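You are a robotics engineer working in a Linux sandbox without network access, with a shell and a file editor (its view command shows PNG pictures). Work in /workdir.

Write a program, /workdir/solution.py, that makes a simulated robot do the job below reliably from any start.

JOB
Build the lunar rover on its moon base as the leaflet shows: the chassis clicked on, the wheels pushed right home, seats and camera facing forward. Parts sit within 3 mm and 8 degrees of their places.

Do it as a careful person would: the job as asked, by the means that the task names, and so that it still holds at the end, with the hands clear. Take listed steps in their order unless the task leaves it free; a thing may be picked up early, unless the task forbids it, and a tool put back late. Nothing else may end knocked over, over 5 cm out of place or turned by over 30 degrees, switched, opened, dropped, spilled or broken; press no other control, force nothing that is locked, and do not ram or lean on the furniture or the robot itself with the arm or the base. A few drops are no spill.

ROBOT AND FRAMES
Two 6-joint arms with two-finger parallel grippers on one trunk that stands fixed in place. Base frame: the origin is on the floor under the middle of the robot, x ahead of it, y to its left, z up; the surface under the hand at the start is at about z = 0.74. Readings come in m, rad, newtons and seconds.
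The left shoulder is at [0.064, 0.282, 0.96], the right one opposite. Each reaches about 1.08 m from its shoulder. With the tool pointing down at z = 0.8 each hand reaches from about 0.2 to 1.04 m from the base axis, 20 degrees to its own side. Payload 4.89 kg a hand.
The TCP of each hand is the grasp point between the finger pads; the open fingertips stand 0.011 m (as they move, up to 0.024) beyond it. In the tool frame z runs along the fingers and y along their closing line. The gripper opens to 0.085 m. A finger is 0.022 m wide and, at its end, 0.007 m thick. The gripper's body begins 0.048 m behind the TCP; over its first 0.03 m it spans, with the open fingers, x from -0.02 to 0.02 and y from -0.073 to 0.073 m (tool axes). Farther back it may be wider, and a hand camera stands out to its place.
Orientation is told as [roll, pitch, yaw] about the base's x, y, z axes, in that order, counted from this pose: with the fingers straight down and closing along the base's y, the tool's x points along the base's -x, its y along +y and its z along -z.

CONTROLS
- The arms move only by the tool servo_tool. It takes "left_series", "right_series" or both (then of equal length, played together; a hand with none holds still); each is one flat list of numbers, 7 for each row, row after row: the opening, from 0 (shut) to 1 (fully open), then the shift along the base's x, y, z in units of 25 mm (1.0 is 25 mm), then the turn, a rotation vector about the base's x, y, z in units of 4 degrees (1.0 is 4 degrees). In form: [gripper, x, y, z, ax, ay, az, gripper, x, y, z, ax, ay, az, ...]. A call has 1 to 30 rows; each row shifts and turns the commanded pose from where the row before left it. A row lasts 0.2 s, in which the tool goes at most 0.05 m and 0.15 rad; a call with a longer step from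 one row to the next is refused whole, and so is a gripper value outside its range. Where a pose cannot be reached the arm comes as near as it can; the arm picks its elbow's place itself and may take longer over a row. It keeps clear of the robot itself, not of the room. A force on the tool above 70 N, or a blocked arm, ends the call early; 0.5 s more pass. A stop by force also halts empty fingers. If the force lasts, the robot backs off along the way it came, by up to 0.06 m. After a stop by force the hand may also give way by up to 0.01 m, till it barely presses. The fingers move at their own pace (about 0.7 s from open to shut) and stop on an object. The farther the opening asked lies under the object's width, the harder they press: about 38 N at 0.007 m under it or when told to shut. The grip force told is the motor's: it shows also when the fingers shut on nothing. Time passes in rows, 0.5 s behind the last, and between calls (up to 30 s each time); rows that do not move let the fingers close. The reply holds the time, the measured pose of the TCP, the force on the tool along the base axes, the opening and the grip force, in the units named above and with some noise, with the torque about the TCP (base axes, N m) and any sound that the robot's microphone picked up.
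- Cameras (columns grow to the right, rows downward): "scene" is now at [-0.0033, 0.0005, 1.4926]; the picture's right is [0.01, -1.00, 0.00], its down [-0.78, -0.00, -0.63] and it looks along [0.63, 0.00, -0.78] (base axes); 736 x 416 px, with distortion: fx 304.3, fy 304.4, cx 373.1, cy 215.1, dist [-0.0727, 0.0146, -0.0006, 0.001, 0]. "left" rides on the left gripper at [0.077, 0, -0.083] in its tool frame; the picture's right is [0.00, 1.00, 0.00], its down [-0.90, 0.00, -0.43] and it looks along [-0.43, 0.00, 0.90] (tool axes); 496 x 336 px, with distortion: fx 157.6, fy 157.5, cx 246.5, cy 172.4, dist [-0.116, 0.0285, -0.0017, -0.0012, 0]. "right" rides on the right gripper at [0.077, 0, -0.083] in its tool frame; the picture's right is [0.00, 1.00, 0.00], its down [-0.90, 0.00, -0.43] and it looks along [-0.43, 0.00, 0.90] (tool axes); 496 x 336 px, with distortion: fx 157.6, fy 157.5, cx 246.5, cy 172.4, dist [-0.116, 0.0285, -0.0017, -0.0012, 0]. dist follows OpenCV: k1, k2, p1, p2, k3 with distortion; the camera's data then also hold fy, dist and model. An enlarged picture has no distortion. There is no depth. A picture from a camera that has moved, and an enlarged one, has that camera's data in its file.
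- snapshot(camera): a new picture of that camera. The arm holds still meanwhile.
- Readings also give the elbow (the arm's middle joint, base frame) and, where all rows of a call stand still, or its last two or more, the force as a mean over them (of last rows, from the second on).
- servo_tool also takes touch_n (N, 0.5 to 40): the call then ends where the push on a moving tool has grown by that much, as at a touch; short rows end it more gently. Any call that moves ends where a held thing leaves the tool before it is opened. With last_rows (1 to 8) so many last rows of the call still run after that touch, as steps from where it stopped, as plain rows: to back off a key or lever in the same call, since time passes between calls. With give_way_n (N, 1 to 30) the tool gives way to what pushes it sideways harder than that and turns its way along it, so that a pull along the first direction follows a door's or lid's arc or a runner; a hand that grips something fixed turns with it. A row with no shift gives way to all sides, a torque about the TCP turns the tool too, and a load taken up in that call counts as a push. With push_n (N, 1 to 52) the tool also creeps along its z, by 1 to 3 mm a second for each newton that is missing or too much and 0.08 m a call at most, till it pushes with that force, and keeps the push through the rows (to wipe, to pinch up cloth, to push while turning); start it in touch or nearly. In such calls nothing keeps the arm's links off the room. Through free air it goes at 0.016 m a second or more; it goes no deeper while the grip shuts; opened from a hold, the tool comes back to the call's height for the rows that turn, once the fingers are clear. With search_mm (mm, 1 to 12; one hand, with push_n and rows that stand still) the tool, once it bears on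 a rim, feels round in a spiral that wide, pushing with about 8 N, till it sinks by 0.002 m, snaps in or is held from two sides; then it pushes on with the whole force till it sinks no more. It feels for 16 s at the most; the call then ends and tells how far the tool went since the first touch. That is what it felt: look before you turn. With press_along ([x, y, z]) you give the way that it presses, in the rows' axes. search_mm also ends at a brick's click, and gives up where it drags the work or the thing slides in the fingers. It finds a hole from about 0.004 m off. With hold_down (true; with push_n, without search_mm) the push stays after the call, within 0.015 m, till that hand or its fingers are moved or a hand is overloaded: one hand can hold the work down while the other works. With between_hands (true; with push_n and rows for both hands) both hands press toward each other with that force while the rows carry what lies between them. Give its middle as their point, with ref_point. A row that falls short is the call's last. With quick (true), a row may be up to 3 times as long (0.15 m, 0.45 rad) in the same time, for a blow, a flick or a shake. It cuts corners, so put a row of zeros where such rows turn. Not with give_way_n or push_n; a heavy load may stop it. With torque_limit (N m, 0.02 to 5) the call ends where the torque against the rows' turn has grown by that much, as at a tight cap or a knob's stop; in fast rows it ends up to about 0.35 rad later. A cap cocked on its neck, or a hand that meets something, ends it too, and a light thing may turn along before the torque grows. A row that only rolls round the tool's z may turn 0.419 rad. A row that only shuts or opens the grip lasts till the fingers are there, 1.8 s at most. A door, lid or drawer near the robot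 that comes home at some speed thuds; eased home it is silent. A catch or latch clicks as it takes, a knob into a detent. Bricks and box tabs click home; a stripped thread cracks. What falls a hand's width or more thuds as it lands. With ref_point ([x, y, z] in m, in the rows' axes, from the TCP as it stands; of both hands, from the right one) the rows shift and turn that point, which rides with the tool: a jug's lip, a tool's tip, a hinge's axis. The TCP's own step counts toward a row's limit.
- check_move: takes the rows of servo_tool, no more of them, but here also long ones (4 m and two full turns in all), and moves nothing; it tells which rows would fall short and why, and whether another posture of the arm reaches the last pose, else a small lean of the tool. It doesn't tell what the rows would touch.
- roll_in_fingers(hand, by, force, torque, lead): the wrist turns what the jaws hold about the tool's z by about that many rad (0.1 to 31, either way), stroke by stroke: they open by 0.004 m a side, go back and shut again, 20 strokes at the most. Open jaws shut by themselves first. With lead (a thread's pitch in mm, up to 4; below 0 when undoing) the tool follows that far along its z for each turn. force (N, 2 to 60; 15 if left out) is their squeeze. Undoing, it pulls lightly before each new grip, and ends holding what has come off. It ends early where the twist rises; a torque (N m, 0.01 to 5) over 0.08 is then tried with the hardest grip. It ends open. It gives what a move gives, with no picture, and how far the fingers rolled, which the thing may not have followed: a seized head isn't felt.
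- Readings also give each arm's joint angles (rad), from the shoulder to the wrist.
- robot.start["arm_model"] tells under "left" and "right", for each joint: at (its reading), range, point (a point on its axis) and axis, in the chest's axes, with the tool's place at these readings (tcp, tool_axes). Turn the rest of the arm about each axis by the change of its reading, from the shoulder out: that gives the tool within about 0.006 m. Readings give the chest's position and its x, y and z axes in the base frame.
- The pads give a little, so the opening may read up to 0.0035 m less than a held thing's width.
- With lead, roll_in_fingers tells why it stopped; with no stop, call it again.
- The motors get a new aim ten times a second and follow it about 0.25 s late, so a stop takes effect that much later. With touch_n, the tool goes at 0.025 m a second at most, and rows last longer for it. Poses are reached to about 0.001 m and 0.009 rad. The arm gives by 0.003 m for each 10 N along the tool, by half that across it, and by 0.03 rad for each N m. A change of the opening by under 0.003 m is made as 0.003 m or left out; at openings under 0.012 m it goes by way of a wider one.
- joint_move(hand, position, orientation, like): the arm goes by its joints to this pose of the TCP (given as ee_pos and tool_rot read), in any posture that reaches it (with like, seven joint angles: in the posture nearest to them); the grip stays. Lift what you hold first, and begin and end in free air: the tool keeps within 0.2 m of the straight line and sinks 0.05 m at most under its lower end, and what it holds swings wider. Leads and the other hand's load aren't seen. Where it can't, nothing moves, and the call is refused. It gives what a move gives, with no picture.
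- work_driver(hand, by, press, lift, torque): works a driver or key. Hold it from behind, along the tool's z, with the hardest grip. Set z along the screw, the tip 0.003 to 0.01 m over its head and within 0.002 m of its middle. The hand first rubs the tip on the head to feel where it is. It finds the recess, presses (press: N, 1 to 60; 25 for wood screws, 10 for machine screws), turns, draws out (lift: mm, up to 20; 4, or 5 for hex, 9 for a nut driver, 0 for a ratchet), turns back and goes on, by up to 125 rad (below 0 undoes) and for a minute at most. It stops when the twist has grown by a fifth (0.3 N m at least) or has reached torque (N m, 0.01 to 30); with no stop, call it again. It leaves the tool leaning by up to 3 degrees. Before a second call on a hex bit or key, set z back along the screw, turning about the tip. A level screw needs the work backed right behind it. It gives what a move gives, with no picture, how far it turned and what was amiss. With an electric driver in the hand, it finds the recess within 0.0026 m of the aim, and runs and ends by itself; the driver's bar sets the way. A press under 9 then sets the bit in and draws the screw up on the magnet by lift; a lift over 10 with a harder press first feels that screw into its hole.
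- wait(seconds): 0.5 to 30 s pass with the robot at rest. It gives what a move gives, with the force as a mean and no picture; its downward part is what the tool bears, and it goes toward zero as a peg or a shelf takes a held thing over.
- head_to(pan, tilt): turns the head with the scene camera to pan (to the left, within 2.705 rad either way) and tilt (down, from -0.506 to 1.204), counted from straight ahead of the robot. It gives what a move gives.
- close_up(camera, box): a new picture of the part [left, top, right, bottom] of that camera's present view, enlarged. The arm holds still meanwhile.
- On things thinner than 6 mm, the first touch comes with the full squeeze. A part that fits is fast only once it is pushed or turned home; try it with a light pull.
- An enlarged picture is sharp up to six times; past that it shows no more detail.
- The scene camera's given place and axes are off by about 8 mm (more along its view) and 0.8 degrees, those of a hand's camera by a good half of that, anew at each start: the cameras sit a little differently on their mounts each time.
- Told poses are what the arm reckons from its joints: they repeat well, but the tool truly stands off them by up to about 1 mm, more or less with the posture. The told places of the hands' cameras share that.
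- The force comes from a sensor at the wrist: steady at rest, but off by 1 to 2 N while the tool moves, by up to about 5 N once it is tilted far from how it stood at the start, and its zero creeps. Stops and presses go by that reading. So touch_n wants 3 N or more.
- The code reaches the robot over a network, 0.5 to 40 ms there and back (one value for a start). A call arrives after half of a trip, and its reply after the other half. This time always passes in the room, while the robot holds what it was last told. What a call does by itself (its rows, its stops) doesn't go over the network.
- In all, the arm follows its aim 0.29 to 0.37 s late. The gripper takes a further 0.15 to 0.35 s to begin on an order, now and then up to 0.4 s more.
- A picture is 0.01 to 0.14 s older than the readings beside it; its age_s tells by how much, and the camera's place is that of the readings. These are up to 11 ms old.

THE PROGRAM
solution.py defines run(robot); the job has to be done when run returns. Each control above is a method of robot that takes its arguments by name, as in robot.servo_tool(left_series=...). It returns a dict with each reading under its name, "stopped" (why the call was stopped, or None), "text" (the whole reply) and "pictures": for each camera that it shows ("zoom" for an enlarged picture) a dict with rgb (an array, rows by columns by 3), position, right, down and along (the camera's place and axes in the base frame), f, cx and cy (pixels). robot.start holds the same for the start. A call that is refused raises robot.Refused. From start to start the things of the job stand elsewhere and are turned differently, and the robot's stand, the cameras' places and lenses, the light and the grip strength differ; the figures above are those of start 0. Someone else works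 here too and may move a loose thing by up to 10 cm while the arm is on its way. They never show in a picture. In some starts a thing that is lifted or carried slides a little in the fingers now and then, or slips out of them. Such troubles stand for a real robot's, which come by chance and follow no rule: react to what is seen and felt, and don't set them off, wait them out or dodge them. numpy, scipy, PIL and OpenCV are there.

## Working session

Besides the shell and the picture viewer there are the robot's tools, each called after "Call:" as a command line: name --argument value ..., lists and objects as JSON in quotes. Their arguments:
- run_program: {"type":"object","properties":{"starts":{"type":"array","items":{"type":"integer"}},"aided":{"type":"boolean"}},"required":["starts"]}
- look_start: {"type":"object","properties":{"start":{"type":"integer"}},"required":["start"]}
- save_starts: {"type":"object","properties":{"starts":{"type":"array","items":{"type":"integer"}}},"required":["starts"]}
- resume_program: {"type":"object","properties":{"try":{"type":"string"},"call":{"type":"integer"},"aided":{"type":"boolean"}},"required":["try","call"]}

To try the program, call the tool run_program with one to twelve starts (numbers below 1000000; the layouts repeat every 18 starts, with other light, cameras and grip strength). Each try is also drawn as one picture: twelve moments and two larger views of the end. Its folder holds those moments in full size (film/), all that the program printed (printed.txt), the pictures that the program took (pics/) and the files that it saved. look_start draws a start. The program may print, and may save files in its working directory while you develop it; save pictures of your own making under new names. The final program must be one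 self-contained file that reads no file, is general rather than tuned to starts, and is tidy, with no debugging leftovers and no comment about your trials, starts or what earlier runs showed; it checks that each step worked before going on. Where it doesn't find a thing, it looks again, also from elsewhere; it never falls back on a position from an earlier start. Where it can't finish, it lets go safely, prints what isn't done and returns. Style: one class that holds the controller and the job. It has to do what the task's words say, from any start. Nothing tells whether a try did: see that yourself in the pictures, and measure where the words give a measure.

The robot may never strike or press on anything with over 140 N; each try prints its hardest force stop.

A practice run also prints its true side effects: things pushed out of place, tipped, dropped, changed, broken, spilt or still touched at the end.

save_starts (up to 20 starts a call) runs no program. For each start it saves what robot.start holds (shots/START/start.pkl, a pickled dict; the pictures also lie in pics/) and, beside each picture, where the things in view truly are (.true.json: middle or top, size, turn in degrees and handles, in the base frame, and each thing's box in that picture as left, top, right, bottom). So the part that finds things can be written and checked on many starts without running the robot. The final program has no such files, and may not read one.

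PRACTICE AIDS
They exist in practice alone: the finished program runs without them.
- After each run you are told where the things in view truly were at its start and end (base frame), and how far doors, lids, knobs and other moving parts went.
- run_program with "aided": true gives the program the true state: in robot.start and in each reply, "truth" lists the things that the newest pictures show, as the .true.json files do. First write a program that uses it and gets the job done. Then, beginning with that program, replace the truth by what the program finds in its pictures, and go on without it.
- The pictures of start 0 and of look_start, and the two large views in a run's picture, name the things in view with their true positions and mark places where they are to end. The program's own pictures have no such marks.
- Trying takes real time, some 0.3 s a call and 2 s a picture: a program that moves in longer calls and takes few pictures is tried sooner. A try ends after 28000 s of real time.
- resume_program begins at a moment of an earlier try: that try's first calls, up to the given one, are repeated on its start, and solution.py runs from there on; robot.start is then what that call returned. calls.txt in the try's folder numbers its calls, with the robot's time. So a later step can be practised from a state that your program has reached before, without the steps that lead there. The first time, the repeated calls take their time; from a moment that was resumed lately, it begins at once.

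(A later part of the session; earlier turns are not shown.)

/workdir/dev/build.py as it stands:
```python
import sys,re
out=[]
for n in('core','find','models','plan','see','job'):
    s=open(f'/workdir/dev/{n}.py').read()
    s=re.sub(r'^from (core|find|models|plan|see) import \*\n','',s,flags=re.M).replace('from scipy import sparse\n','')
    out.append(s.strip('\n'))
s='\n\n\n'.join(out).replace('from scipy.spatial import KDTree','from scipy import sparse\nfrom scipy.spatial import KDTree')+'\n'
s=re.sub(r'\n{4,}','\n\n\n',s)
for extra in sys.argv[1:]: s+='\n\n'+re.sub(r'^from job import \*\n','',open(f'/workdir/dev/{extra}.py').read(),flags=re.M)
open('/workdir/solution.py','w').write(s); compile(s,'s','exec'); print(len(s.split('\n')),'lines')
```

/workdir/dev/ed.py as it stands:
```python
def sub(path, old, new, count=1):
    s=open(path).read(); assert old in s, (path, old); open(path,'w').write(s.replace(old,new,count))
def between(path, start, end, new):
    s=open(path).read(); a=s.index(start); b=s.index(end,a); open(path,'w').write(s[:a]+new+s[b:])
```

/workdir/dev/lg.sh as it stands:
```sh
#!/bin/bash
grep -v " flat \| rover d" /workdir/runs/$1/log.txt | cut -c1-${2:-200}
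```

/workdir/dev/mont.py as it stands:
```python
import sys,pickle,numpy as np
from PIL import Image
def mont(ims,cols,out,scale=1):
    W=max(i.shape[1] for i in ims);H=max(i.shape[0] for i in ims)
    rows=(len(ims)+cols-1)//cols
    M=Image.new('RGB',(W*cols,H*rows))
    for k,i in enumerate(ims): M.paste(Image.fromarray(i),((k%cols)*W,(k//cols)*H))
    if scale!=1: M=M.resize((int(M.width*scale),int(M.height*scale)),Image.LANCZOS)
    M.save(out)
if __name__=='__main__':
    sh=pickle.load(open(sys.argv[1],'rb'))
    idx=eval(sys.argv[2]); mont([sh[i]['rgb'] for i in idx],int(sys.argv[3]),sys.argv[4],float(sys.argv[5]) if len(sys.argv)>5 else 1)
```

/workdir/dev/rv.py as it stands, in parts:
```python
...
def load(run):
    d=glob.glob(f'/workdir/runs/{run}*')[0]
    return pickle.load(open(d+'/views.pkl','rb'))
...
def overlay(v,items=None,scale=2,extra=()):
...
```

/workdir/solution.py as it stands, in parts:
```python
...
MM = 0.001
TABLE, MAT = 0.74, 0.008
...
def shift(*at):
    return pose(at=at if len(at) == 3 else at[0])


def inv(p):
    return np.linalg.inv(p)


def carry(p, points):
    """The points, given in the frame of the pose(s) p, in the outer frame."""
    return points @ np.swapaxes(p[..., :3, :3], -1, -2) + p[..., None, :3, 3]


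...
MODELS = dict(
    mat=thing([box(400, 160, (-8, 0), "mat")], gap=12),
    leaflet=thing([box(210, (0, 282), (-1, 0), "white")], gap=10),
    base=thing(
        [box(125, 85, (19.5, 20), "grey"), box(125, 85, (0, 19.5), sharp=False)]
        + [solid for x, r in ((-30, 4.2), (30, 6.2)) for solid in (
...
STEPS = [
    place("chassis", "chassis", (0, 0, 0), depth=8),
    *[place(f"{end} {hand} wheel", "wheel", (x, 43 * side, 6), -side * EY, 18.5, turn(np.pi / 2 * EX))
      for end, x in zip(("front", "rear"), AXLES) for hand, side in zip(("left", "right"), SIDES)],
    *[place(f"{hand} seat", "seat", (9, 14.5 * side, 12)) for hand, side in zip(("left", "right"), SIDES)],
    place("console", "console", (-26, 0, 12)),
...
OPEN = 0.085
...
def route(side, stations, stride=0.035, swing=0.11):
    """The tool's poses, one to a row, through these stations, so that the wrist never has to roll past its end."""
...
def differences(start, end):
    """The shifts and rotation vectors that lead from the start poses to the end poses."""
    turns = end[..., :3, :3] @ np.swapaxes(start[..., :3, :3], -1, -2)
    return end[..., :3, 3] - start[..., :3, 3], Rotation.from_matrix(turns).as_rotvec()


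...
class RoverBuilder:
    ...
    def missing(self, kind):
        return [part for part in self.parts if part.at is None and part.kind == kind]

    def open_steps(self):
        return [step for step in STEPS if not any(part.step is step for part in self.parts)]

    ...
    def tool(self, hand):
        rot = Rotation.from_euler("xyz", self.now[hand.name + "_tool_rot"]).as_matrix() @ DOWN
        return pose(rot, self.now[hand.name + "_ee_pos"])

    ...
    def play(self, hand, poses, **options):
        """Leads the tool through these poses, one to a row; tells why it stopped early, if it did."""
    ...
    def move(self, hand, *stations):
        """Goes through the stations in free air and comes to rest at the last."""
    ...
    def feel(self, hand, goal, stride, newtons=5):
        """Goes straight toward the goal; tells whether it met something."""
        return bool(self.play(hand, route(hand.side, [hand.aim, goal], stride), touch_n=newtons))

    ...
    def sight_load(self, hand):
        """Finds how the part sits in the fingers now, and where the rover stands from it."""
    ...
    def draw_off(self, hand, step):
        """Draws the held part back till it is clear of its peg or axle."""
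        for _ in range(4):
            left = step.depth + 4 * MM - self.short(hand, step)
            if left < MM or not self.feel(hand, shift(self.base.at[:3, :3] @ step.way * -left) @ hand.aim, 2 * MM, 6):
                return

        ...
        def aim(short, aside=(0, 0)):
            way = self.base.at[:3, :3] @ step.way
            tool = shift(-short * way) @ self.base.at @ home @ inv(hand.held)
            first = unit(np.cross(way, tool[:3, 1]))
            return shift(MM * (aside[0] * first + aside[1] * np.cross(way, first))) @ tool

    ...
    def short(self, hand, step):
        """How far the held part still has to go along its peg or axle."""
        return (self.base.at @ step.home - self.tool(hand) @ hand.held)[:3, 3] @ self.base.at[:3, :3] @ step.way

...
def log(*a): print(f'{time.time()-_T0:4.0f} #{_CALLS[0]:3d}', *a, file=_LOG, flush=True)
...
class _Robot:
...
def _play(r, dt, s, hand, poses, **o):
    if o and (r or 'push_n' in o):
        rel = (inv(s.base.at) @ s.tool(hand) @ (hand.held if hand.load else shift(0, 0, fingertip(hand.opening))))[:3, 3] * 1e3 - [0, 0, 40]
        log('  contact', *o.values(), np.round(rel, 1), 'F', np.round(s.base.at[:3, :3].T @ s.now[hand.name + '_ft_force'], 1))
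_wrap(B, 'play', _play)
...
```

```bash
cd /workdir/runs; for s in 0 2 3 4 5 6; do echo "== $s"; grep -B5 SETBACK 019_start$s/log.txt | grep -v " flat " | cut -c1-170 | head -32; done
```

```text
== 0
 974 #335  plan seat NONE 0.2s
 974 #335  plan seat NONE 0.1s
 975 #335  plan seat side-1 ax1 c1.6 tilt 6/0 0.5s
 977 #338  realign d[ 0.2 -0.4  0. ] s0.65 err [ 275.3 -644.6  -13. ]
 980 #340   contact 5 [271.9 157.  -26.9] F [-0.2  0.2  1.8]
 980 #340 SETBACK Setback('the fingers met something on the way to the seat') sup 0.6463247535880181 ['build', 'take']
--
1014 #368  plan seat NONE 0.2s
1014 #368  plan seat NONE 0.2s
1014 #368  plan seat side-1 ax1 c1.6 tilt 7/0 0.5s
1016 #370  realign d[ 0.4 -0.5  0. ] s0.70 err [ 275.7 -644.9  -13.1]
1018 #372   contact 5 [269.9 153.1 -26.8] F [-0.8  0.   1.5]
1018 #372 SETBACK Setback('the fingers met something on the way to the seat') sup 0.7035104429073207 ['build', 'take']
--
1052 #404  plan seat NONE 0.1s
1052 #404  plan seat NONE 0.1s
1053 #404  plan seat side-1 ax1 c1.5 tilt 7/0 0.4s
1055 #406  realign d[-0.1 -0.2  0. ] s0.69 err [ 274.9 -644.6  -12.7]
1057 #408   contact 5 [271.2 153.6 -26.7] F [-1.1  0.8  2. ]
1057 #408 SETBACK Setback('the fingers met something on the way to the seat') sup 0.6949664731688241 ['build', 'take']
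--
1087 #437  plan seat NONE 0.1s
1088 #437  plan seat NONE 0.1s
1088 #437  plan seat side-1 ax1 c1.5 tilt 7/0 0.2s
1090 #440  realign d[-0.1 -0.2  0. ] s0.68 err [ 274.6 -644.6  -12.6]
1093 #442   contact 5 [271.1 152.5 -26.6] F [-1.4  1.   1.8]
1093 #442 SETBACK Setback('the fingers met something on the way to the seat') sup 0.6763999662655363 ['build', 'take']
--
1125 #471  plan seat NONE 0.1s
1125 #471  plan seat NONE 0.1s
1126 #471  plan seat side-1 ax1 c1.5 tilt 7/0 0.2s
1128 #473  realign d[-0.  -0.1  0. ] s0.66 err [ 274.7 -644.4  -12.6]
== 2
 608 #345  in_place chest True d[-0.2 -0.3  0. ] r0.3 sup 0.87
 608 #345 STEP camera
 618 #349  locate camera n2 m0.78 lead0.22 T1 [624.05 144.13 767.07] err [0.  0.1 0.1] 4.4s
 619 #349  plan camera side1 ax1 c0.4 tilt 15/15 0.7s
 626 #354  realign d[-0.9  1.7 -0.3] s0.25 err [ 78.1 -18.2  -0.3]
 626 #354 SETBACK Setback("the camera isn't where it was") sup 0.24708092608632978 ['build', 'take']
--
 935 #528  in_place wheel True d[-0.3 -0.5 -0.7] r0.5 sup 0.73
 935 #528 STEP rear right wheel
 950 #532  locate wheel n2 m0.55 lead0.55 T95 [ 574.51 -105.62  804.8 ] err [-6.5 -5.6 11.8] 10.9s
 965 #532  plan wheel side-1 ax1 c0.7 tilt 20/15 14.7s
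 973 #536  realign d[ 3.  -1.9 -0.5] s0.28 err [-3.4 -7.4 11.4]
 973 #536 SETBACK Setback("the wheel isn't where it was") sup 0.28439348481056004 ['build', 'take']
--
1057 #556  in_place wheel True d[-0.2 -0.4 -0.5] r0.5 sup 0.75
1057 #556 STEP rear right wheel
1072 #560  locate wheel n2 m0.60 lead0.60 T95 [ 562.45 -111.01  831.78] err [-18.6 -11.   38.8] 8.5s
1081 #560  plan wheel side-1 ax1 c0.7 tilt 20/15 9.7s
1090 #564  realign d[0.1 1.  0.2] s0.16 err [-20.5 -11.2  42.7]
1090 #564 SETBACK Setback("the wheel isn't where it was") sup 0.15838286590111567 ['build', 'take']
--
1161 #586  in_place wheel True d[-0.2 -0.4 -0.5] r0.4 sup 0.74
1161 #586 STEP rear right wheel
1176 #592  locate wheel n2 m0.66 lead0.23 T71 [ 550.11 -116.17  856.11] err [-30.9 -16.2  63.1] 7.9s
1184 #592  plan wheel side-1 ax1 c0.4 tilt 4/15 8.1s
1191 #595  realign d[0.1 0.1 0. ] s0.16 err [-31.7 -16.9  64.9]
1191 #595 SETBACK Setback("the wheel isn't where it was") sup 0.15756432212537416 ['build', 'take']
--
1258 #618  in_place wheel True d[-0.2 -0.4 -0.4] r0.6 sup 0.74
1258 #618 STEP rear right wheel
1270 #622  locate wheel n2 m0.63 lead0.10 T71 [ 549.39 -116.41  857.28] err [-31.6 -16.4  64.3] 6.6s
1277 #622  plan wheel side-1 ax1 c0.4 tilt 4/15 7.0s
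== 3
 708 #428   contact 4.5 [-29.9   0.7  20.1] F [ 1.4 -0.3  1.9]
 711 #431  held d[0. 0. 0.] r0.0 sup 0.70/0.70/0.74 err [-0.7  0.1  0.3]
 713 #431  rover d[ 0.2 -0.1] yaw0.03 sup 0.64 err [-1.   0.7  0. ]
 717 #433   contact 4.5 [-21.7  -0.1  20. ] F [ 0.9 -0.1  1.1]
 718 #434   contact 4.5 [-21.7  -0.1  20. ] F [ 0.5 -0.2  1.1]
 719 #435 SETBACK Setback("the console doesn't go home") sup 0.6373710894960621 ['build', 'push_on']
--
1034 #644   contact 4.5 [55.7  0.1 19.7] F [0.9 0.3 1.5]
1036 #647  held d[ 0. -0.  0.] r0.0 sup 0.83/0.83/0.82 err [ 0.8 -1.1  0.4]
1038 #647  rover d[0.2 0.3] yaw0.07 sup 0.65 err [0.5 0.1 0. ]
1042 #649   contact 4.5 [47.5 -0.1 20. ] F [1.2 0.2 1.7]
1043 #650   contact 4.5 [47.5 -0.1 20. ] F [1.4 0.3 1.8]
1044 #651 SETBACK Setback("the battery doesn't go home") sup 0.645736410760564 ['build', 'push_on']
== 4
 244 #114  rover d[ 0.4 -0.2] yaw-0.01 sup 0.86 err [1.2 0.3 0. ]
 251 #116   contact 4.5 [-64.5 -42.8   5.8] F [ 0.1 -1.4  0.2]
 252 #117   contact 4.5 [-64.5 -42.8   5.8] F [ 0.4 -1.2  0.2]
 255 #121  rover d[-0.5 -0.2] yaw0.10 sup 0.76 err [0.9 0.2 0. ]
 255 #121  in_place wheel False d[-2.4 -0.1  0. ] r5.7 sup 0.54
 255 #121 SETBACK Setback("the front left wheel isn't in its place") sup 0.5405078196808099 ['build']
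--
 468 #256  in_place wheel True d[-0.2  0.3  0. ] r0.0 sup 0.74
 468 #256 STEP left seat
 477 #263  locate seat n2 m0.64 lead0.37 T0 [547.15 421.28 768.05] err [-0.8  0.3  1. ] 1.1s
 477 #263  plan seat side1 ax0 c0.8 tilt 0/0 0.3s
 481 #266  realign d[-2.7  1.5 -0.2] s0.17 err [55.4 26.8  0.3]
 481 #266 SETBACK Setback("the seat isn't where it was") sup 0.1718867153159129 ['build', 'take']
--
 947 #545  plan dish side-1 ax1 c-0.1 tilt 1/0 4.1s
 951 #548  realign d[0.3 0.1 0. ] s0.74 err [0.5 0.5 0.5]
 954 #554  realign d[1.  0.2 0.2] s0.53 err [ 1.4  0.1 -1.3]
 955 #555  took dish w47.7 f16.3
 957 #558  in_fingers NONE 0.45466022629849423
 957 #558 SETBACK Setback('the dish sits wrongly in the fingers') sup 0.45466022629849423 ['build', 'push_on', 'sight_load']
== 5
 146 # 59  plan chassis side1 ax1 c1.1 tilt 0/0 0.3s
 149 # 62  realign d[ 0.2 -0.4  0. ] s0.81 err [ 0.8 -0.4  0. ]
 153 # 67  realign d[ 0.2  0.3 -0. ] s0.77 err [ 0.8 -0.1 -0. ]
 155 # 68  took chassis w55.9 f19.8
 156 # 69    > ['stopped in row 4 (left hand): the held thing left the tool; the commanded pose is now the measured one']
 156 # 69 SETBACK Setback('the chassis slipped out of the fingers') sup 0.7748123471390022 ['build', 'push_on', 'travel', 'move', 'play']
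--
 647 #383  rover d[ 0.1 -0.3] yaw0.01 sup 0.73 err [ 1.3 -0.2  0. ]
 652 #385   contact 4.5 [-54.7   0.3  11.9] F [-1.   0.4  1.2]
 654 #386   contact 4.5 [-54.6   0.3  11.9] F [-1.1  0.3  1.4]
 658 #390  rover d[ 0.  -0.1] yaw-0.09 sup 0.72 err [ 1.2 -0.3  0. ]
 658 #390  in_place chest False d[ 3.2  0.3 -0. ] r0.1 sup 0.72
 658 #390 SETBACK Setback("the chest isn't in its place") sup 0.7172866230094929 ['build']
== 6
 240 #123   contact 4.5 [-64.6 -44.9   7.2] F [-0.5 -0.2  1.1]
 243 #124   contact 4.5 [-64.7 -44.1   6.9] F [ 0.4 -1.3  0.8]
 245 #125   contact 4.5 [-64.7 -44.1   6.9] F [-0.  -1.1  0.6]
 249 #130  rover d[-0.3  0.2] yaw0.03 sup 0.73 err [-0.1  0.2  0. ]
 249 #130  in_place wheel False d[-1.9 -0.1  0. ] r4.9 sup 0.49
 249 #130 SETBACK Setback("the front left wheel isn't in its place") sup 0.48515573302117654 ['build']
--
 409 #223  in_place wheel True d[-0.3 -0.2 -0. ] r0.1 sup 0.65
 409 #223 STEP rear right wheel
 413 #223  plan wheel side-1 ax1 c-0.4 tilt 2/0 4.5s
 417 #226  realign d[ 0.6 -0.1  0.1] s0.57 err [-0.4  0.7  0.1]
 421 #228   contact 5 [ 302.1 -134.7  -21.2] F [ 3.2 -0.8  0.4]
 421 #228 SETBACK Setback('the fingers met something on the way to the wheel') sup 0.5687422990590764 ['build', 'take']
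--
 813 #468   contact 4.5 [-21.8  -0.3  19.5] F [0.2 0.5 1.3]
 815 #471  held d[ 0.  0. -0.] r-0.0 sup 0.64/0.74/0.66 err [ 0.6 -0.5  0. ]
 816 #471  rover d[0.  0.3] yaw-0.04 sup 0.73 err [ 1.2 -0.1  0. ]
 820 #473   contact 4.5 [-30.   -0.4  19.5] F [0.5 0.2 1.1]
 821 #474   contact 4.5 [-30.   -0.3  19.5] F [0.7 0.3 1. ]
 822 #475 SETBACK Setback("the console doesn't go home") sup 0.7328103424883006 ['build', 'push_on']
--
1022 #621   contact 4.5 [-50.7  -0.1  19.9] F [ 0.8 -0.3  1. ]
1025 #624  held d[ 0. -0.  0.] r-0.0 sup 0.77/0.77/0.80 err [ 0.8 -0.3 -0.3]
1028 #624  rover d[0.  0.2] yaw0.04 sup 0.68 err [ 1.1 -0.   0. ]
1032 #627   contact 4.5 [-58.8   0.1  19.8] F [ 1.5 -0.3  1.4]
1034 #628   contact 4.5 [-59.2  -0.   19.8] F [ 1.2 -0.   1.4]
1035 #629 SETBACK Setback("the chest doesn't go home") sup 0.6765121959019226 ['build', 'push_on']
--
1199 #751   contact 4.5 [-50.9  -0.3  19.4] F [ 0.9 -0.1  1.4]
1202 #754  held d[ 0. -0.  0.] r-0.0 sup 0.77/0.78/0.84 err [ 0.6 -0.4  0.1]
1204 #754  rover d[0.1 0.1] yaw-0.04 sup 0.69 err [ 1.1 -0.1  0. ]
1207 #756   contact 4.5 [-59.3   0.2  19.4] F [ 0.8 -0.5  1.3]
```

```bash
cd /workdir/runs; awk '/STEP console/{n++} n>=1' 019_start3/log.txt | grep -v " flat \|in_place\|rover d" | awk 'NR<22 || (NR>40 && NR<62)' | cut -c1-130; echo; awk '/STEP chest/{n++} n>=1' 019_start6/log.txt | grep -v " flat \|in_place\|rover d" | head -32| cut -c1-130
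```

```text
 571 #339 STEP console
 572 #339  plan console side1 ax1 c-0.3 tilt 20/0 0.9s
 576 #342  realign d[-0.3  0.3 -0. ] s0.76 err [-0.   0.5  0.5]
 580 #347  realign d[-0.4  0.9 -0. ] s0.74 err [0.2 0.7 0.7]
 581 #348  took console w30.0 f17.5
 587 #352  held d[-0.1  0.1 -0. ] r0.0 sup 0.68/0.70/0.73 err [-0.5  0.5  0.1]
 593 #356  held d[0. 0. 0.] r0.0 sup 0.65/0.64/0.66 err [-0.9  0.4  0.8]
 599 #358   contact 4.5 [-25.7   0.6  18.9] F [ 0.6 -0.6  1.2]
 601 #359   contact 4.5 [-25.7   0.5  18.8] F [ 0.6 -0.5  1.2]
 604 #362  held d[-0. -0. -0.] r-0.0 sup 0.68/0.67/0.68 err [-1.4  0.4  0.7]
 608 #364   contact 4.5 [-26.8   0.8  18.7] F [1.7 0.  1. ]
 610 #365   contact 4.5 [-26.7   0.7  18.6] F [ 1.3 -0.4  1.2]
 613 #368  held d[-0.  0. -0.] r-0.0 sup 0.66/0.65/0.68 err [-1.3  0.4  0.4]
 620 #370   contact 4.5 [-25.1   0.1  18.7] F [-0.5 -0.1  1. ]
 622 #371   contact 4.5 [-25.5   0.2  18.4] F [-0.6 -0.2  0.9]
 625 #374  held d[0. 0. 0.] r0.0 sup 0.64/0.64/0.67 err [-0.9  0.7  0.4]
 630 #376   contact 4.5 [-26.4   1.2  18.9] F [0.1 0.  1.5]
 632 #377   contact 4.5 [-26.4   1.2  18.9] F [ 0.3 -0.4  1.5]
 634 #380  held d[-0.  0. -0.] r0.0 sup 0.65/0.66/0.67 err [-1.   0.4 -0. ]
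 640 #383   contact 4.5 [-25.9  -0.9  18.2] F [0.4 0.7 1.4]
 642 #384   contact 4.5 [-26.   -0.8  17.9] F [ 0.5  0.2 -0.1]
 707 #427   contact 4.5 [-29.9   0.7  20.1] F [ 1.2 -0.2  1.8]
 708 #428   contact 4.5 [-29.9   0.7  20.1] F [ 1.4 -0.3  1.9]
 711 #431  held d[0. 0. 0.] r0.0 sup 0.70/0.70/0.74 err [-0.7  0.1  0.3]
 717 #433   contact 4.5 [-21.7  -0.1  20. ] F [ 0.9 -0.1  1.1]
 718 #434   contact 4.5 [-21.7  -0.1  20. ] F [ 0.5 -0.2  1.1]
 719 #435 SETBACK Setback("the console doesn't go home") sup 0.6373710894960621 ['build', 'push_on']
 725 #438   contact 4 [ -29.5 -156.3  -39.4] F [ 0.5 -0.3  1.9]
 742 #455 spot 0s console[519 114] chest[532 329] camera[547 243] battery[492 -56] roof[ 569 -327] mast[ 731 -230] dish[ 680 -358]
 753 #461 STEP console
 763 #467  locate console n2 m0.60 lead0.11 T0 [519.94 113.79 763.9 ] err [-0.1  0.6  0.9] 3.8s
 764 #467  plan console side1 ax1 c-0.0 tilt 0/0 0.8s
 768 #471  realign d[ 0.9 -1.1  0.1] s0.81 err [ 0.9 -0.7  0.1]
 772 #476  realign d[ 0.7 -0.5  0.1] s0.89 err [ 0.9 -1.1 -0.8]
 774 #477  took console w30.0 f18.7
 778 #481  held d[0.  0.3 0. ] r-0.0 sup 0.77/0.76/0.85 err [ 0.4 -1.6 -0. ]
 786 #485  held d[-0.  -0.3 -0. ] r-0.0 sup 0.74/0.74/0.76 err [ 0.7 -1.7 -0.4]
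 791 #487   contact 4.5 [-25.6   0.1  17. ] F [ 0.7 -0.2  0.8]
 793 #488   contact 4.5 [-25.6   0.1  16.6] F [ 1.8 -0.5 -0.1]
 797 #489   contact 4.5 [-25.6  -0.1  11.2] F [ 1.3 -0.4  2. ]
 799 #490   contact 4.5 [-25.7  -0.1  11.2] F [ 1.5 -0.   2. ]
 803 #494 STEP chest

 897 #534 STEP chest
 899 #534  plan chest side1 ax1 c2.5 tilt 25/15 1.6s
 902 #537  realign d[0.3 0.  0. ] s0.83 err [0.8 1.2 0.1]
 906 #542  realign d[ 0.5 -0.1  0. ] s0.61 err [1.3 1.4 0.4]
 907 #543  took chest w36.3 f16.4
 911 #546  held d[-0.   0.1 -0. ] r0.0 sup 0.71/0.72/0.77 err [1.4 0.2 0.5]
 917 #550  held d[ 0.1 -0.   0.1] r0.0 sup 0.64/0.63/0.69 err [ 1.5 -0.7  0.1]
 923 #552   contact 4.5 [-55.    0.4  18.2] F [ 2.  -0.2  1.5]
 924 #553   contact 4.5 [-54.8   0.5  18. ] F [ 1.4 -0.6  1.4]
 927 #556  held d[-0.   0.1 -0. ] r-0.0 sup 0.64/0.65/0.70 err [ 0.8 -0.6  0.5]
 933 #558   contact 4.5 [-54.2   0.8  17.9] F [ 0.1 -0.6  1.8]
 934 #559   contact 4.5 [-54.3   0.7  17.9] F [-0.1 -0.4  1.7]
 936 #562  held d[0. 0. 0.] r-0.0 sup 0.64/0.65/0.71 err [ 0.6  0.1 -0.3]
 939 #564   contact 4.5 [-55.7   0.3  19.2] F [ 1.3 -0.5  1.2]
 940 #565   contact 4.5 [-55.6   0.3  19.2] F [ 1.6 -0.5  1.4]
 942 #568  held d[ 0. -0.  0.] r-0.0 sup 0.64/0.64/0.71 err [1.2 0.3 0. ]
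 948 #571   contact 4.5 [-55.3  -0.5  18.4] F [0.6 0.4 0.7]
 949 #572   contact 4.5 [-55.3  -0.6  18.4] F [1.  0.7 1.3]
 951 #575  held d[ 0.1 -0.   0. ] r-0.0 sup 0.67/0.67/0.73 err [1.1 0.1 0.6]
 956 #577   contact 4.5 [-54.8   1.2  18.4] F [ 0.4 -0.9  0.6]
 957 #578   contact 4.5 [-54.8   1.   18.3] F [ 0.4 -0.8  0.9]
 959 #581  held d[ 0. -0.  0.] r-0.0 sup 0.68/0.68/0.72 err [ 1.  -0.4  0.2]
 964 #583   contact 4.5 [-52.3   0.4  19.5] F [ 1.6 -0.2  1.3]
 965 #584   contact 4.5 [-52.2   0.3  19.5] F [ 1.5 -0.6  1.7]
 967 #587  held d[ 0. -0.  0.] r0.0 sup 0.69/0.70/0.74 err [ 1.1 -0.2  0.3]
 972 #589   contact 4.5 [-57.8   0.3  19.9] F [ 0.7 -0.4  1.5]
 974 #590   contact 4.5 [-57.7   0.3  19.9] F [ 0.8 -0.5  1.5]
 976 #593  held d[-0.  0. -0.] r0.0 sup 0.67/0.68/0.75 err [ 1.3 -0.4  0.6]
 981 #595   contact 4.5 [-53.4  -1.   18.8] F [0.2 0.6 1. ]
 982 #596   contact 4.5 [-53.4  -1.   18.7] F [0.3 0.8 0.9]
 986 #599  held d[0. 0. 0.] r0.0 sup 0.69/0.70/0.75 err [ 0.7 -0.1  0.3]
 991 #601   contact 4.5 [-56.    2.   18.8] F [ 1.2 -0.6  1.1]
```

```bash
cd /workdir/dev; cat > mkexp.py <<'EOF'
"""python mkexp.py RUN CALL expfile : solution.py = controller restored from the recorded view at CALL + expfile's exp(me, hand)"""
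import sys,pickle,glob,subprocess,numpy as np
run,call,name=sys.argv[1],int(sys.argv[2]),sys.argv[3]
V=pickle.load(open(glob.glob(f'/workdir/runs/{run}*')[0]+'/views.pkl','rb'))
v=[v for v in V if v['call']<=call][-1]
mounts={u['side']:(np.linalg.inv(u['told'])@u['camera']).tolist() for u in V if u['call']<=call}
eyes={u['side']:(np.linalg.inv(u['tool'])@u['told']).tolist() for u in V if u['call']<=call}
st=dict(side=v['side'],opening=float(v['opening']),load=v['load'],held=None if v['held'] is None else v['held'].tolist(),things=[(k,a.tolist(),b) for k,a,b in v['things']],mounts=mounts,eyes=eyes)
start=pickle.load(open(glob.glob('/workdir/shots/0/start.pkl')[0],'rb'))
lens={n:{k:(np.asarray(x).tolist()) for k,x in p.items() if k!='rgb'}|dict(shape=p['rgb'].shape) for n,p in start['pictures'].items()}
open('_exp.py','w').write(f'''_ST={st!r}
_LENS={lens!r}
def run(robot):
    robot = _Robot(robot)
    robot.start = dict(robot.r.wait(seconds=0.5)); robot.start['pictures']={{n: dict(p, rgb=np.zeros(p['shape'],np.uint8)) for n,p in _LENS.items()}}
    me = RoverBuilder(robot); me.calibrated = me.clicked = True
    for s,h in me.hands.items(): h.mount=np.array(_ST['mounts'][s]); h.eye=np.array(_ST['eyes'][s]); h.opening=min(OPEN,me.now[h.name+'_width'])
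    for k,a,b in _ST['things']:
        a=np.array(a)
        if k in('mat','base','leaflet'): setattr(me,k,Record(kind=k,model=MODELS[k],at=a))
        else:
            p=me.missing(k)[0]; p.at=a
            if b: p.step=min([s for s in STEPS if s.kind==k],key=lambda s:np.linalg.norm((me.base.at@s.home-a)[:3,3]))
    me.table = carry(me.mat.at, np.array([(x, y, -MAT) for x in (-0.56, 0.56) for y in (-0.22, 0.33)]))
    hand=me.hands[_ST['side']]; hand.opening=_ST['opening']
    if _ST['load']: hand.load=me.missing(_ST['load'])[0]; hand.held=np.array(_ST['held']); hand.load.at=me.tool(hand)@hand.held
    try: exp(me,hand)
    finally: pickle.dump(_VIEWS, open('views.pkl', 'wb'))
'''+open(name+'.py').read())
subprocess.run(['python','build.py','debug','_exp'])
EOF
cat > e1.py <<'EOF'
def exp(me,hand):
    RoverBuilder.play=RoverBuilder.play.__closure__[[type(c.cell_contents).__name__=='function' and c.cell_contents.__name__=='play' for c in RoverBuilder.play.__closure__].index(True)].cell_contents
    step=me.open_steps()[0]; R=me.base.at[:3,:3]; way=R@step.way
    start=hand.aim.copy()
    def rel(): return np.round((inv(me.base.at)@me.tool(hand)@hand.held-step.home)[:3,3]*1e3,1)
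    def F(): return np.round(R.T@me.now[hand.name+'_ft_force'],1)
    u,v=(R[:,0],R[:,1]) if abs(way[2])>.5 else (R[:,0],R[:,2])
    def go(a,b):
        me.move(hand,shift(MM*(a*u+b*v)+way*(me.short(hand,step)-step.depth-2.5*MM)*0)@start)
    def S1(): me.feel(hand,shift((me.short(hand,step)+5*MM)*way)@hand.aim,.6*MM,10)
    def S2(): me.play(hand,[hand.aim]*12,push_n=7,press_along=way.tolist(),give_way_n=1)
    def S3(): me.play(hand,[hand.aim]*12,push_n=7,press_along=way.tolist(),give_way_n=2)
    def S4(): me.play(hand,route(hand.side,[hand.aim,shift((me.short(hand,step)+5*MM)*way)@hand.aim],.6*MM),touch_n=8,give_way_n=1.5)
    def S5(): me.play(hand,[hand.aim]*3,push_n=8,press_along=way.tolist(),search_mm=2)
    for S in(S1,S2,S3,S4):
      for a,b in((0,0),(2,0),(1,1),(-.5,-1)):
        go(a,b); f0=F(); r0=rel(); t=me.now['t']; R0=me.tool(hand)
        me.feel(hand,shift((me.short(hand,step)+5*MM)*way)@hand.aim,1.2*MM,4.5); r1=rel(); f1=F()
        try: S()
        except me.robot.Refused as e: log('refused',e); break
        log(S.__name__,(a,b),r0,'->',r1,np.round(f1-f0,1),'->',rel(),np.round(F()-f0,1),'rot',np.round(np.degrees(differences(R0,me.tool(hand))[1]),1),f"{me.now['t']-t:.1f}s",me.now['stopped'] and me.now['stopped'][-50:])
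        me.draw_off(hand,step)
      me.move(hand,start); me.sight_load(hand)
EOF
python mkexp.py 019_start6 550 e1; sed -n 548,553p ../runs/019_start6/calls.txt | cut -c1-200
```

```text
1720 lines
548 904.4 s servo_tool
549 904.4 s close_up
550 904.4 s close_up
551 907.2 s servo_tool
552 909.2 s servo_tool
553 910.6 s servo_tool
```

Call:
resume_program --try "019_start6" --call 551 --aided true

```text
start 6: the program ran to its end; ended at 1057 s after 86 calls; force stops 0; side effects: rv samples is still touched; picture: runs/020_start6/film.png
truly, at the start (base frame, m): moon base middle [0.654, 0.034, 0.772], turned -90.0 degrees; rover wheel middle [0.52, -0.165, 0.772], turned -90.0 degrees; rover wheel middle [0.58, -0.165, 0.772], turned -90.0 degrees; rover wheel middle [0.521, -0.265, 0.772], turned -90.0 degrees; rover wheel middle [0.581, -0.265, 0.772], turned -90.0 degrees; rover seat middle [0.57, 0.379, 0.767], turned 125.0 degrees; rover seat middle [0.539, 0.436, 0.767], turned -80.0 degrees; control console middle [0.658, 0.329, 0.763], turned 28.0 degrees; sample chest middle [0.618, 0.442, 0.756], turned -179.0 degrees; rover camera middle [0.611, 0.253, 0.767], turned 157.0 degrees; battery block middle [0.776, 0.155, 0.763], turned -7.0 degrees; solar roof middle [0.522, -0.012, 0.755], turned -132.0 degrees; aerial mast middle [0.718, -0.134, 0.784], turned 14.0 degrees; aerial dish middle [0.737, -0.305, 0.763], turned -134.0 degrees; rover chassis middle [0.757, 0.361, 0.76], turned 86.0 degrees; rover board middle [0.634, 0.034, 0.748], turned -90.0 degrees
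truly, at the end (base frame, m): moon base middle [0.654, 0.035, 0.772], turned -90.0 degrees; rover wheel middle [0.697, 0.099, 0.793], turned -90.0 degrees; rover wheel middle [0.611, 0.098, 0.793], turned -90.0 degrees; rover wheel middle [0.698, -0.029, 0.793], turned -90.0 degrees; rover wheel middle [0.611, -0.03, 0.793], turned -90.0 degrees; rover seat middle [0.64, 0.026, 0.819], turned -90.0 degrees; rover seat middle [0.669, 0.026, 0.819], turned -90.0 degrees; control console middle [0.654, 0.057, 0.815], turned -90.0 degrees; sample chest middle [0.655, 0.09, 0.82], turned 90.0 degrees; rover camera middle [0.611, 0.253, 0.767], turned 157.0 degrees; battery block middle [0.776, 0.155, 0.763], turned -7.0 degrees; solar roof middle [0.523, -0.012, 0.755], turned -132.0 degrees; aerial mast middle [0.718, -0.134, 0.784], turned 14.0 degrees; aerial dish middle [0.737, -0.305, 0.763], turned -134.0 degrees; rover chassis middle [0.654, 0.035, 0.8], turned -90.0 degrees; rover board middle [0.634, 0.034, 0.748], turned -90.0 degrees
```

```bash
cd /workdir/runs; cat 020_start6/log.txt | grep -v "  > " | cut -c1-230;  grep "  > " 020_start6/log.txt | cut -c1-230 | head -8
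```

```text
 518 #  3 S1 (0, 0) [-0.3  0.2 10. ] -> [0.5 0.3 6.2] [1.6 0.4 0.7] -> [ 0.3  0.  -0.4] [ 0.4 -0.1  1.2] rot [-0.1 -0.2 -0.1] 6.5s es on the row's line, as far along as the tool got
 523 #  7 S1 (2, 0) [ 1.5 -0.3 10.3] -> [1.  0.1 5.6] [-0.4  0.2  0.8] -> [1.  0.2 5.6] [-0.7  0.2  1.1] rot [ 0.5  0.  -0.1] 4.5s es on the row's line, as far along as the tool got
 527 # 11 S1 (1, 1) [ 1.1  1.  10.5] -> [1.4 1.  6.5] [0.3 0.  1.1] -> [1.4 0.5 6. ] [-0.3 -0.5  1.8] rot [ 0.1  0.1 -0. ] 4.5s es on the row's line, as far along as the tool got
 531 # 15 S1 (-0.5, -1) [-0.2 -0.7 10.4] -> [ 0.1 -0.7  6. ] [0.1 0.3 1.1] -> [ 0.3 -0.5  5.8] [0.7 0.3 1.3] rot [ 0.  -0.4 -0. ] 4.3s es on the row's line, as far along as the tool got
 534 # 19  held d[-0.  0. -0.] r-0.0 sup 0.74/0.75/0.79 err [ 1.5 -0.   0.1]
 535 # 19  rover d[-0.3 -0.1] yaw-0.00 sup 0.72 err [ 1.2 -0.2  0. ]
 544 # 22 S2 (0, 0) [-1.   0.8 10.2] -> [-0.5  0.8  6.4] [1.2 0.5 0.5] -> [ 0.3  0.2 -0.4] [-0.9 -1.2  6.5] rot [ 0.1 -0.1 -0. ] 4.9s None
 551 # 26 S2 (2, 0) [2.2 0.  9.5] -> [1.5 0.  6.6] [0.2 0.1 0.8] -> [ 0.7  0.  -0.2] [ 0.1 -0.8  5.3] rot [0.5 0.3 0.1] 4.9s None
 560 # 30 S2 (1, 1) [-0.4  0.7  9.8] -> [-0.  1.  6.] [ 0.  -0.3  0.7] -> [ 0.4  0.1 -0.1] [-0.6 -0.9  7.3] rot [-0.1 -0.3  0. ] 5.1s None
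 569 # 34 S2 (-0.5, -1) [-1.8 -0.8  9.7] -> [-0.4 -0.7  6.6] [ 2.6 -0.1  1.1] -> [ 0.3  0.  -0.2] [-0.6 -1.3  6.7] rot [-0.1 -0.2  0.1] 4.9s None
 574 # 39  held d[ 0. -0.  0.] r-0.0 sup 0.76/0.76/0.80 err [ 0.8 -0.6  0. ]
 575 # 39  rover d[-0.  -0.2] yaw0.03 sup 0.71 err [ 1.1 -0.4  0. ]
 583 # 42 S3 (0, 0) [-0.8  0.9 10.2] -> [-0.2  0.8  6. ] [1.2 0.1 0.7] -> [0.1 0.5 5.5] [ 1.7 -1.2  6.7] rot [0. 0. 0.] 5.0s None
 591 # 46 S3 (2, 0) [0.9 0.3 9.4] -> [0.7 0.6 5.7] [-0.7  0.   1.2] -> [0.6 0.4 5.4] [-1.6 -0.7  5. ] rot [ 0.2  0.  -0. ] 5.0s None
 601 # 52 S3 (1, 1) [ 0.2  1.5 10.2] -> [0.4 1.4 6.3] [ 0.4 -0.6  0.2] -> [0.6 0.6 4.4] [-1.2 -0.8 -0.2] rot [ 0.1  0.7 -0. ] 4.9s None
 610 # 56 S3 (-0.5, -1) [-1.5 -0.   9.8] -> [-0.2 -0.2  5.9] [3.1 0.1 0.9] -> [ 0.1  0.2 -0.5] [-0.3 -1.7  7.5] rot [ 0.1 -0.1 -0. ] 4.9s None
 614 # 60  held d[-0. -0. -0.] r-0.0 sup 0.77/0.79/0.82 err [ 0.6  0.1 -0.5]
 616 # 60  rover d[0.  0.1] yaw0.03 sup 0.72 err [ 1.2 -0.3  0. ]
 625 # 63 S4 (0, 0) [-0.5  0.9  9.5] -> [0.1 0.6 5.8] [ 0.1  0.6 -0.2] -> [ 0.1 -0.2 -0.3] [0.  0.5 0.7] rot [0. 0. 0.] 6.3s None
 636 # 68 S4 (2, 0) [ 1.4 -0.  10.2] -> [1.2 0.2 5.9] [-0.4  0.1  0.4] -> [ 0.7 -0.   0.8] [-0.1  0.7  0.4] rot [ 0.2  0.1 -0.1] 6.5s None
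 649 # 74 S4 (1, 1) [-0.1  1.  10.1] -> [0.  0.8 5.8] [0.2 0.1 0.7] -> [-0.   0.  -0.5] [ 2.8 -0.2  3.2] rot [-0.1 -0.1 -0. ] 6.5s None
 663 # 81 S4 (-0.5, -1) [-1.  -0.1  9.6] -> [-0.2  0.   6.3] [0.8 0.1 0.9] -> [0.1 0.4 1.1] [ 0.6 -0.5  0.3] rot [ 0.  -0.1 -0. ] 6.3s None
 666 # 85  held d[0. 0. 0.] r0.0 sup 0.78/0.80/0.83 err [ 1.2 -0.4  0.1]
 667 # 85  rover d[-0.   0.1] yaw-0.04 sup 0.72 err [ 1.1 -0.3  0. ]
```

```bash
cd /workdir/dev; grep -n "STEP front left" -A16 ../runs/019_start6/log.txt | head -18 | cut -c1-140; grep "spot\|locate seat" ../runs/019_start0/log.txt | head -5| cut -c1-330;  grep "in_place" ../runs/019_start2/log.txt | sed -n 15,34p | cut -c1-100; python - <<'EOF'
from rv import *
def at(run,c):
    V=load(run); return [v for v in V if v['call']<=c][-1]
mont([overlay(v,scale=1.5) for v in (at('019_start0',338),at('019_start4',120),at('019_start4',554),at('019_start4',557),at('019_start5',389),at('019_start6',226))],2,'/tmp/o.png')
EOF
```

```text
34: 183 # 89 STEP front left wheel
35- 195 # 97  locate wheel n2 m0.67 lead0.32 T90 [ 579.29 -164.11  772.19] err [-0.7  0.9  0.2] 3.3s
36- 205 #103  locate wheel n2 m0.65 lead0.32 T90 [ 519.11 -164.25  772.67] err [-0.9  0.8  0.7] 2.7s
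37- 210 #103  plan wheel side-1 ax1 c-0.1 tilt 0/0 5.1s
38- 215 #106  realign d[ 0.4 -0.2  0. ] s0.56 err [ 0.2  0.9 -0. ]
39- 221 #111  realign d[0.5 0.2 0.1] s0.51 err [0.7 0.1 0. ]
40- 222 #112  took wheel w47.5 f16.8
41- 226 #115  held d[ 1.1  0.  -1.6] r0.3 sup 0.56/0.61/0.93 err [-0.7 -0.3  1.6]
42- 226 #115  rover d[-1.4 -0.5] yaw-0.10 sup 0.77 err [-0.1  0.2  0. ]
43- 230 #119  held d[-0. -0. -0.] r-0.0 sup 0.84/0.84/0.58 err [-0.5  0.5  1. ]
44- 230 #119  rover d[ 0.2 -0.2] yaw-0.00 sup 0.76 err [0.2 0.1 0. ]
45- 234 #121   contact 4.5 [-64.5 -59.8   6.8] F [-0.4 -0.6  1. ]
46- 238 #122   contact 4.5 [-64.5 -47.2   7.1] F [-0.4 -0.3  0.9]
47- 240 #123   contact 4.5 [-64.6 -44.9   7.2] F [-0.5 -0.2  1.1]
48- 243 #124   contact 4.5 [-64.7 -44.1   6.9] F [ 0.4 -1.3  0.8]
49- 245 #125   contact 4.5 [-64.7 -44.1   6.9] F [-0.  -1.1  0.6]
50- 249 #130  rover d[-0.3  0.2] yaw0.03 sup 0.73 err [-0.1  0.2  0. ]
--
 134 # 39 spot 97s chassis[673 272] wheel[ 496 -199] wheel[ 557 -299] wheel[ 497 -299] wheel[ 557 -199] seat[556 385] seat[ 776 -296] console[567 316] chest[631 414] camera[558 223] battery[489  -3] roof[ 575 -132] mast[ 460 -320] dish[ 581 -420] mem 899
 418 #132 spot 62s wheel[ 497 -198] wheel[ 557 -299] wheel[ 497 -299] wheel[ 557 -198] seat[556 385] seat[ 776 -296] console[570 316] chest[636 414] camera[561 223] battery[489  -3] roof[ 628 -133] mast[ 460 -320] dish[ 581 -420] mem 1182
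 536 #154 spot 57s wheel[ 497 -198] wheel[ 557 -299] wheel[ 497 -299] wheel[ 557 -198] seat[556 385] seat[ 776 -296] console[570 316] chest[636 414] camera[561 223] battery[489  -3] roof[ 561 -113] mast[ 460 -320] dish[ 581 -420] mem 1182
 655 #174 spot 71s wheel[ 497 -198] wheel[ 557 -299] wheel[ 497 -299] wheel[ 557 -198] seat[556 385] seat[ 776 -296] console[570 316] chest[636 414] camera[561 223] battery[489  -3] roof[ 602 -130] mast[ 460 -320] dish[ 581 -420] mem 1182
 780 #195 spot 74s wheel[ 497 -198] wheel[ 557 -299] wheel[ 497 -299] wheel[ 557 -198] seat[556 385] seat[ 776 -296] console[570 316] chest[636 414] camera[561 223] battery[489  -3] roof[628 -55] mast[ 460 -320] dish[ 581 -420] mem 1182
 660 #376  in_place wheel True d[-0.1 -0.5 -1.1] r0.4 sup 0.74
 660 #376  in_place wheel True d[-0.1  0.1 -0.4] r2.0 sup 0.61
 661 #376  in_place wheel True d[-0.1 -0.6 -0.9] r0.5 sup 0.75
 712 #405  in_place camera True d[-0.2 -0.2  0. ] r0.2 sup 0.81
 757 #430  in_place battery True d[-0.   0.1  0. ] r0.1 sup 0.83
 812 #461  in_place roof True d[ 0.3 -0.  -0. ] r0.6 sup 0.84
 873 #493  in_place mast True d[ 0.  -0.1 -0. ] r0.0 sup 0.70
 918 #520  in_place dish True d[ 0.2 -0.  -0. ] r0.0 sup 0.72
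 933 #528  in_place dish True d[ 0.6  0.1 -0.5] r0.8 sup 0.74
 933 #528  in_place roof True d[ 0.5  0.1 -0.4] r0.4 sup 0.74
 933 #528  in_place camera True d[-0.6 -0.1 -0.2] r0.4 sup 0.78
 934 #528  in_place chest True d[-0.2 -0.1  0.1] r0.3 sup 0.77
 934 #528  in_place console True d[-0.4 -0.2 -0.5] r0.2 sup 0.72
 934 #528  in_place seat True d[ 0.  -0.1 -0.3] r0.7 sup 0.72
 934 #528  in_place seat True d[-0.6  0.1 -0.4] r1.2 sup 0.74
 934 #528  in_place wheel False d[ 0.6 -0.4 -2. ] r2.0 sup 0.62
 934 #528  in_place wheel True d[-0.6 -0.6 -0.3] r0.6 sup 0.75
 934 #528  in_place wheel True d[-0.1  0.2 -0.2] r1.4 sup 0.62
 935 #528  in_place wheel True d[-0.3 -0.5 -0.7] r0.5 sup 0.73
1054 #556  in_place dish True d[ 0.5  0.1 -0.4] r0.8 sup 0.75
```

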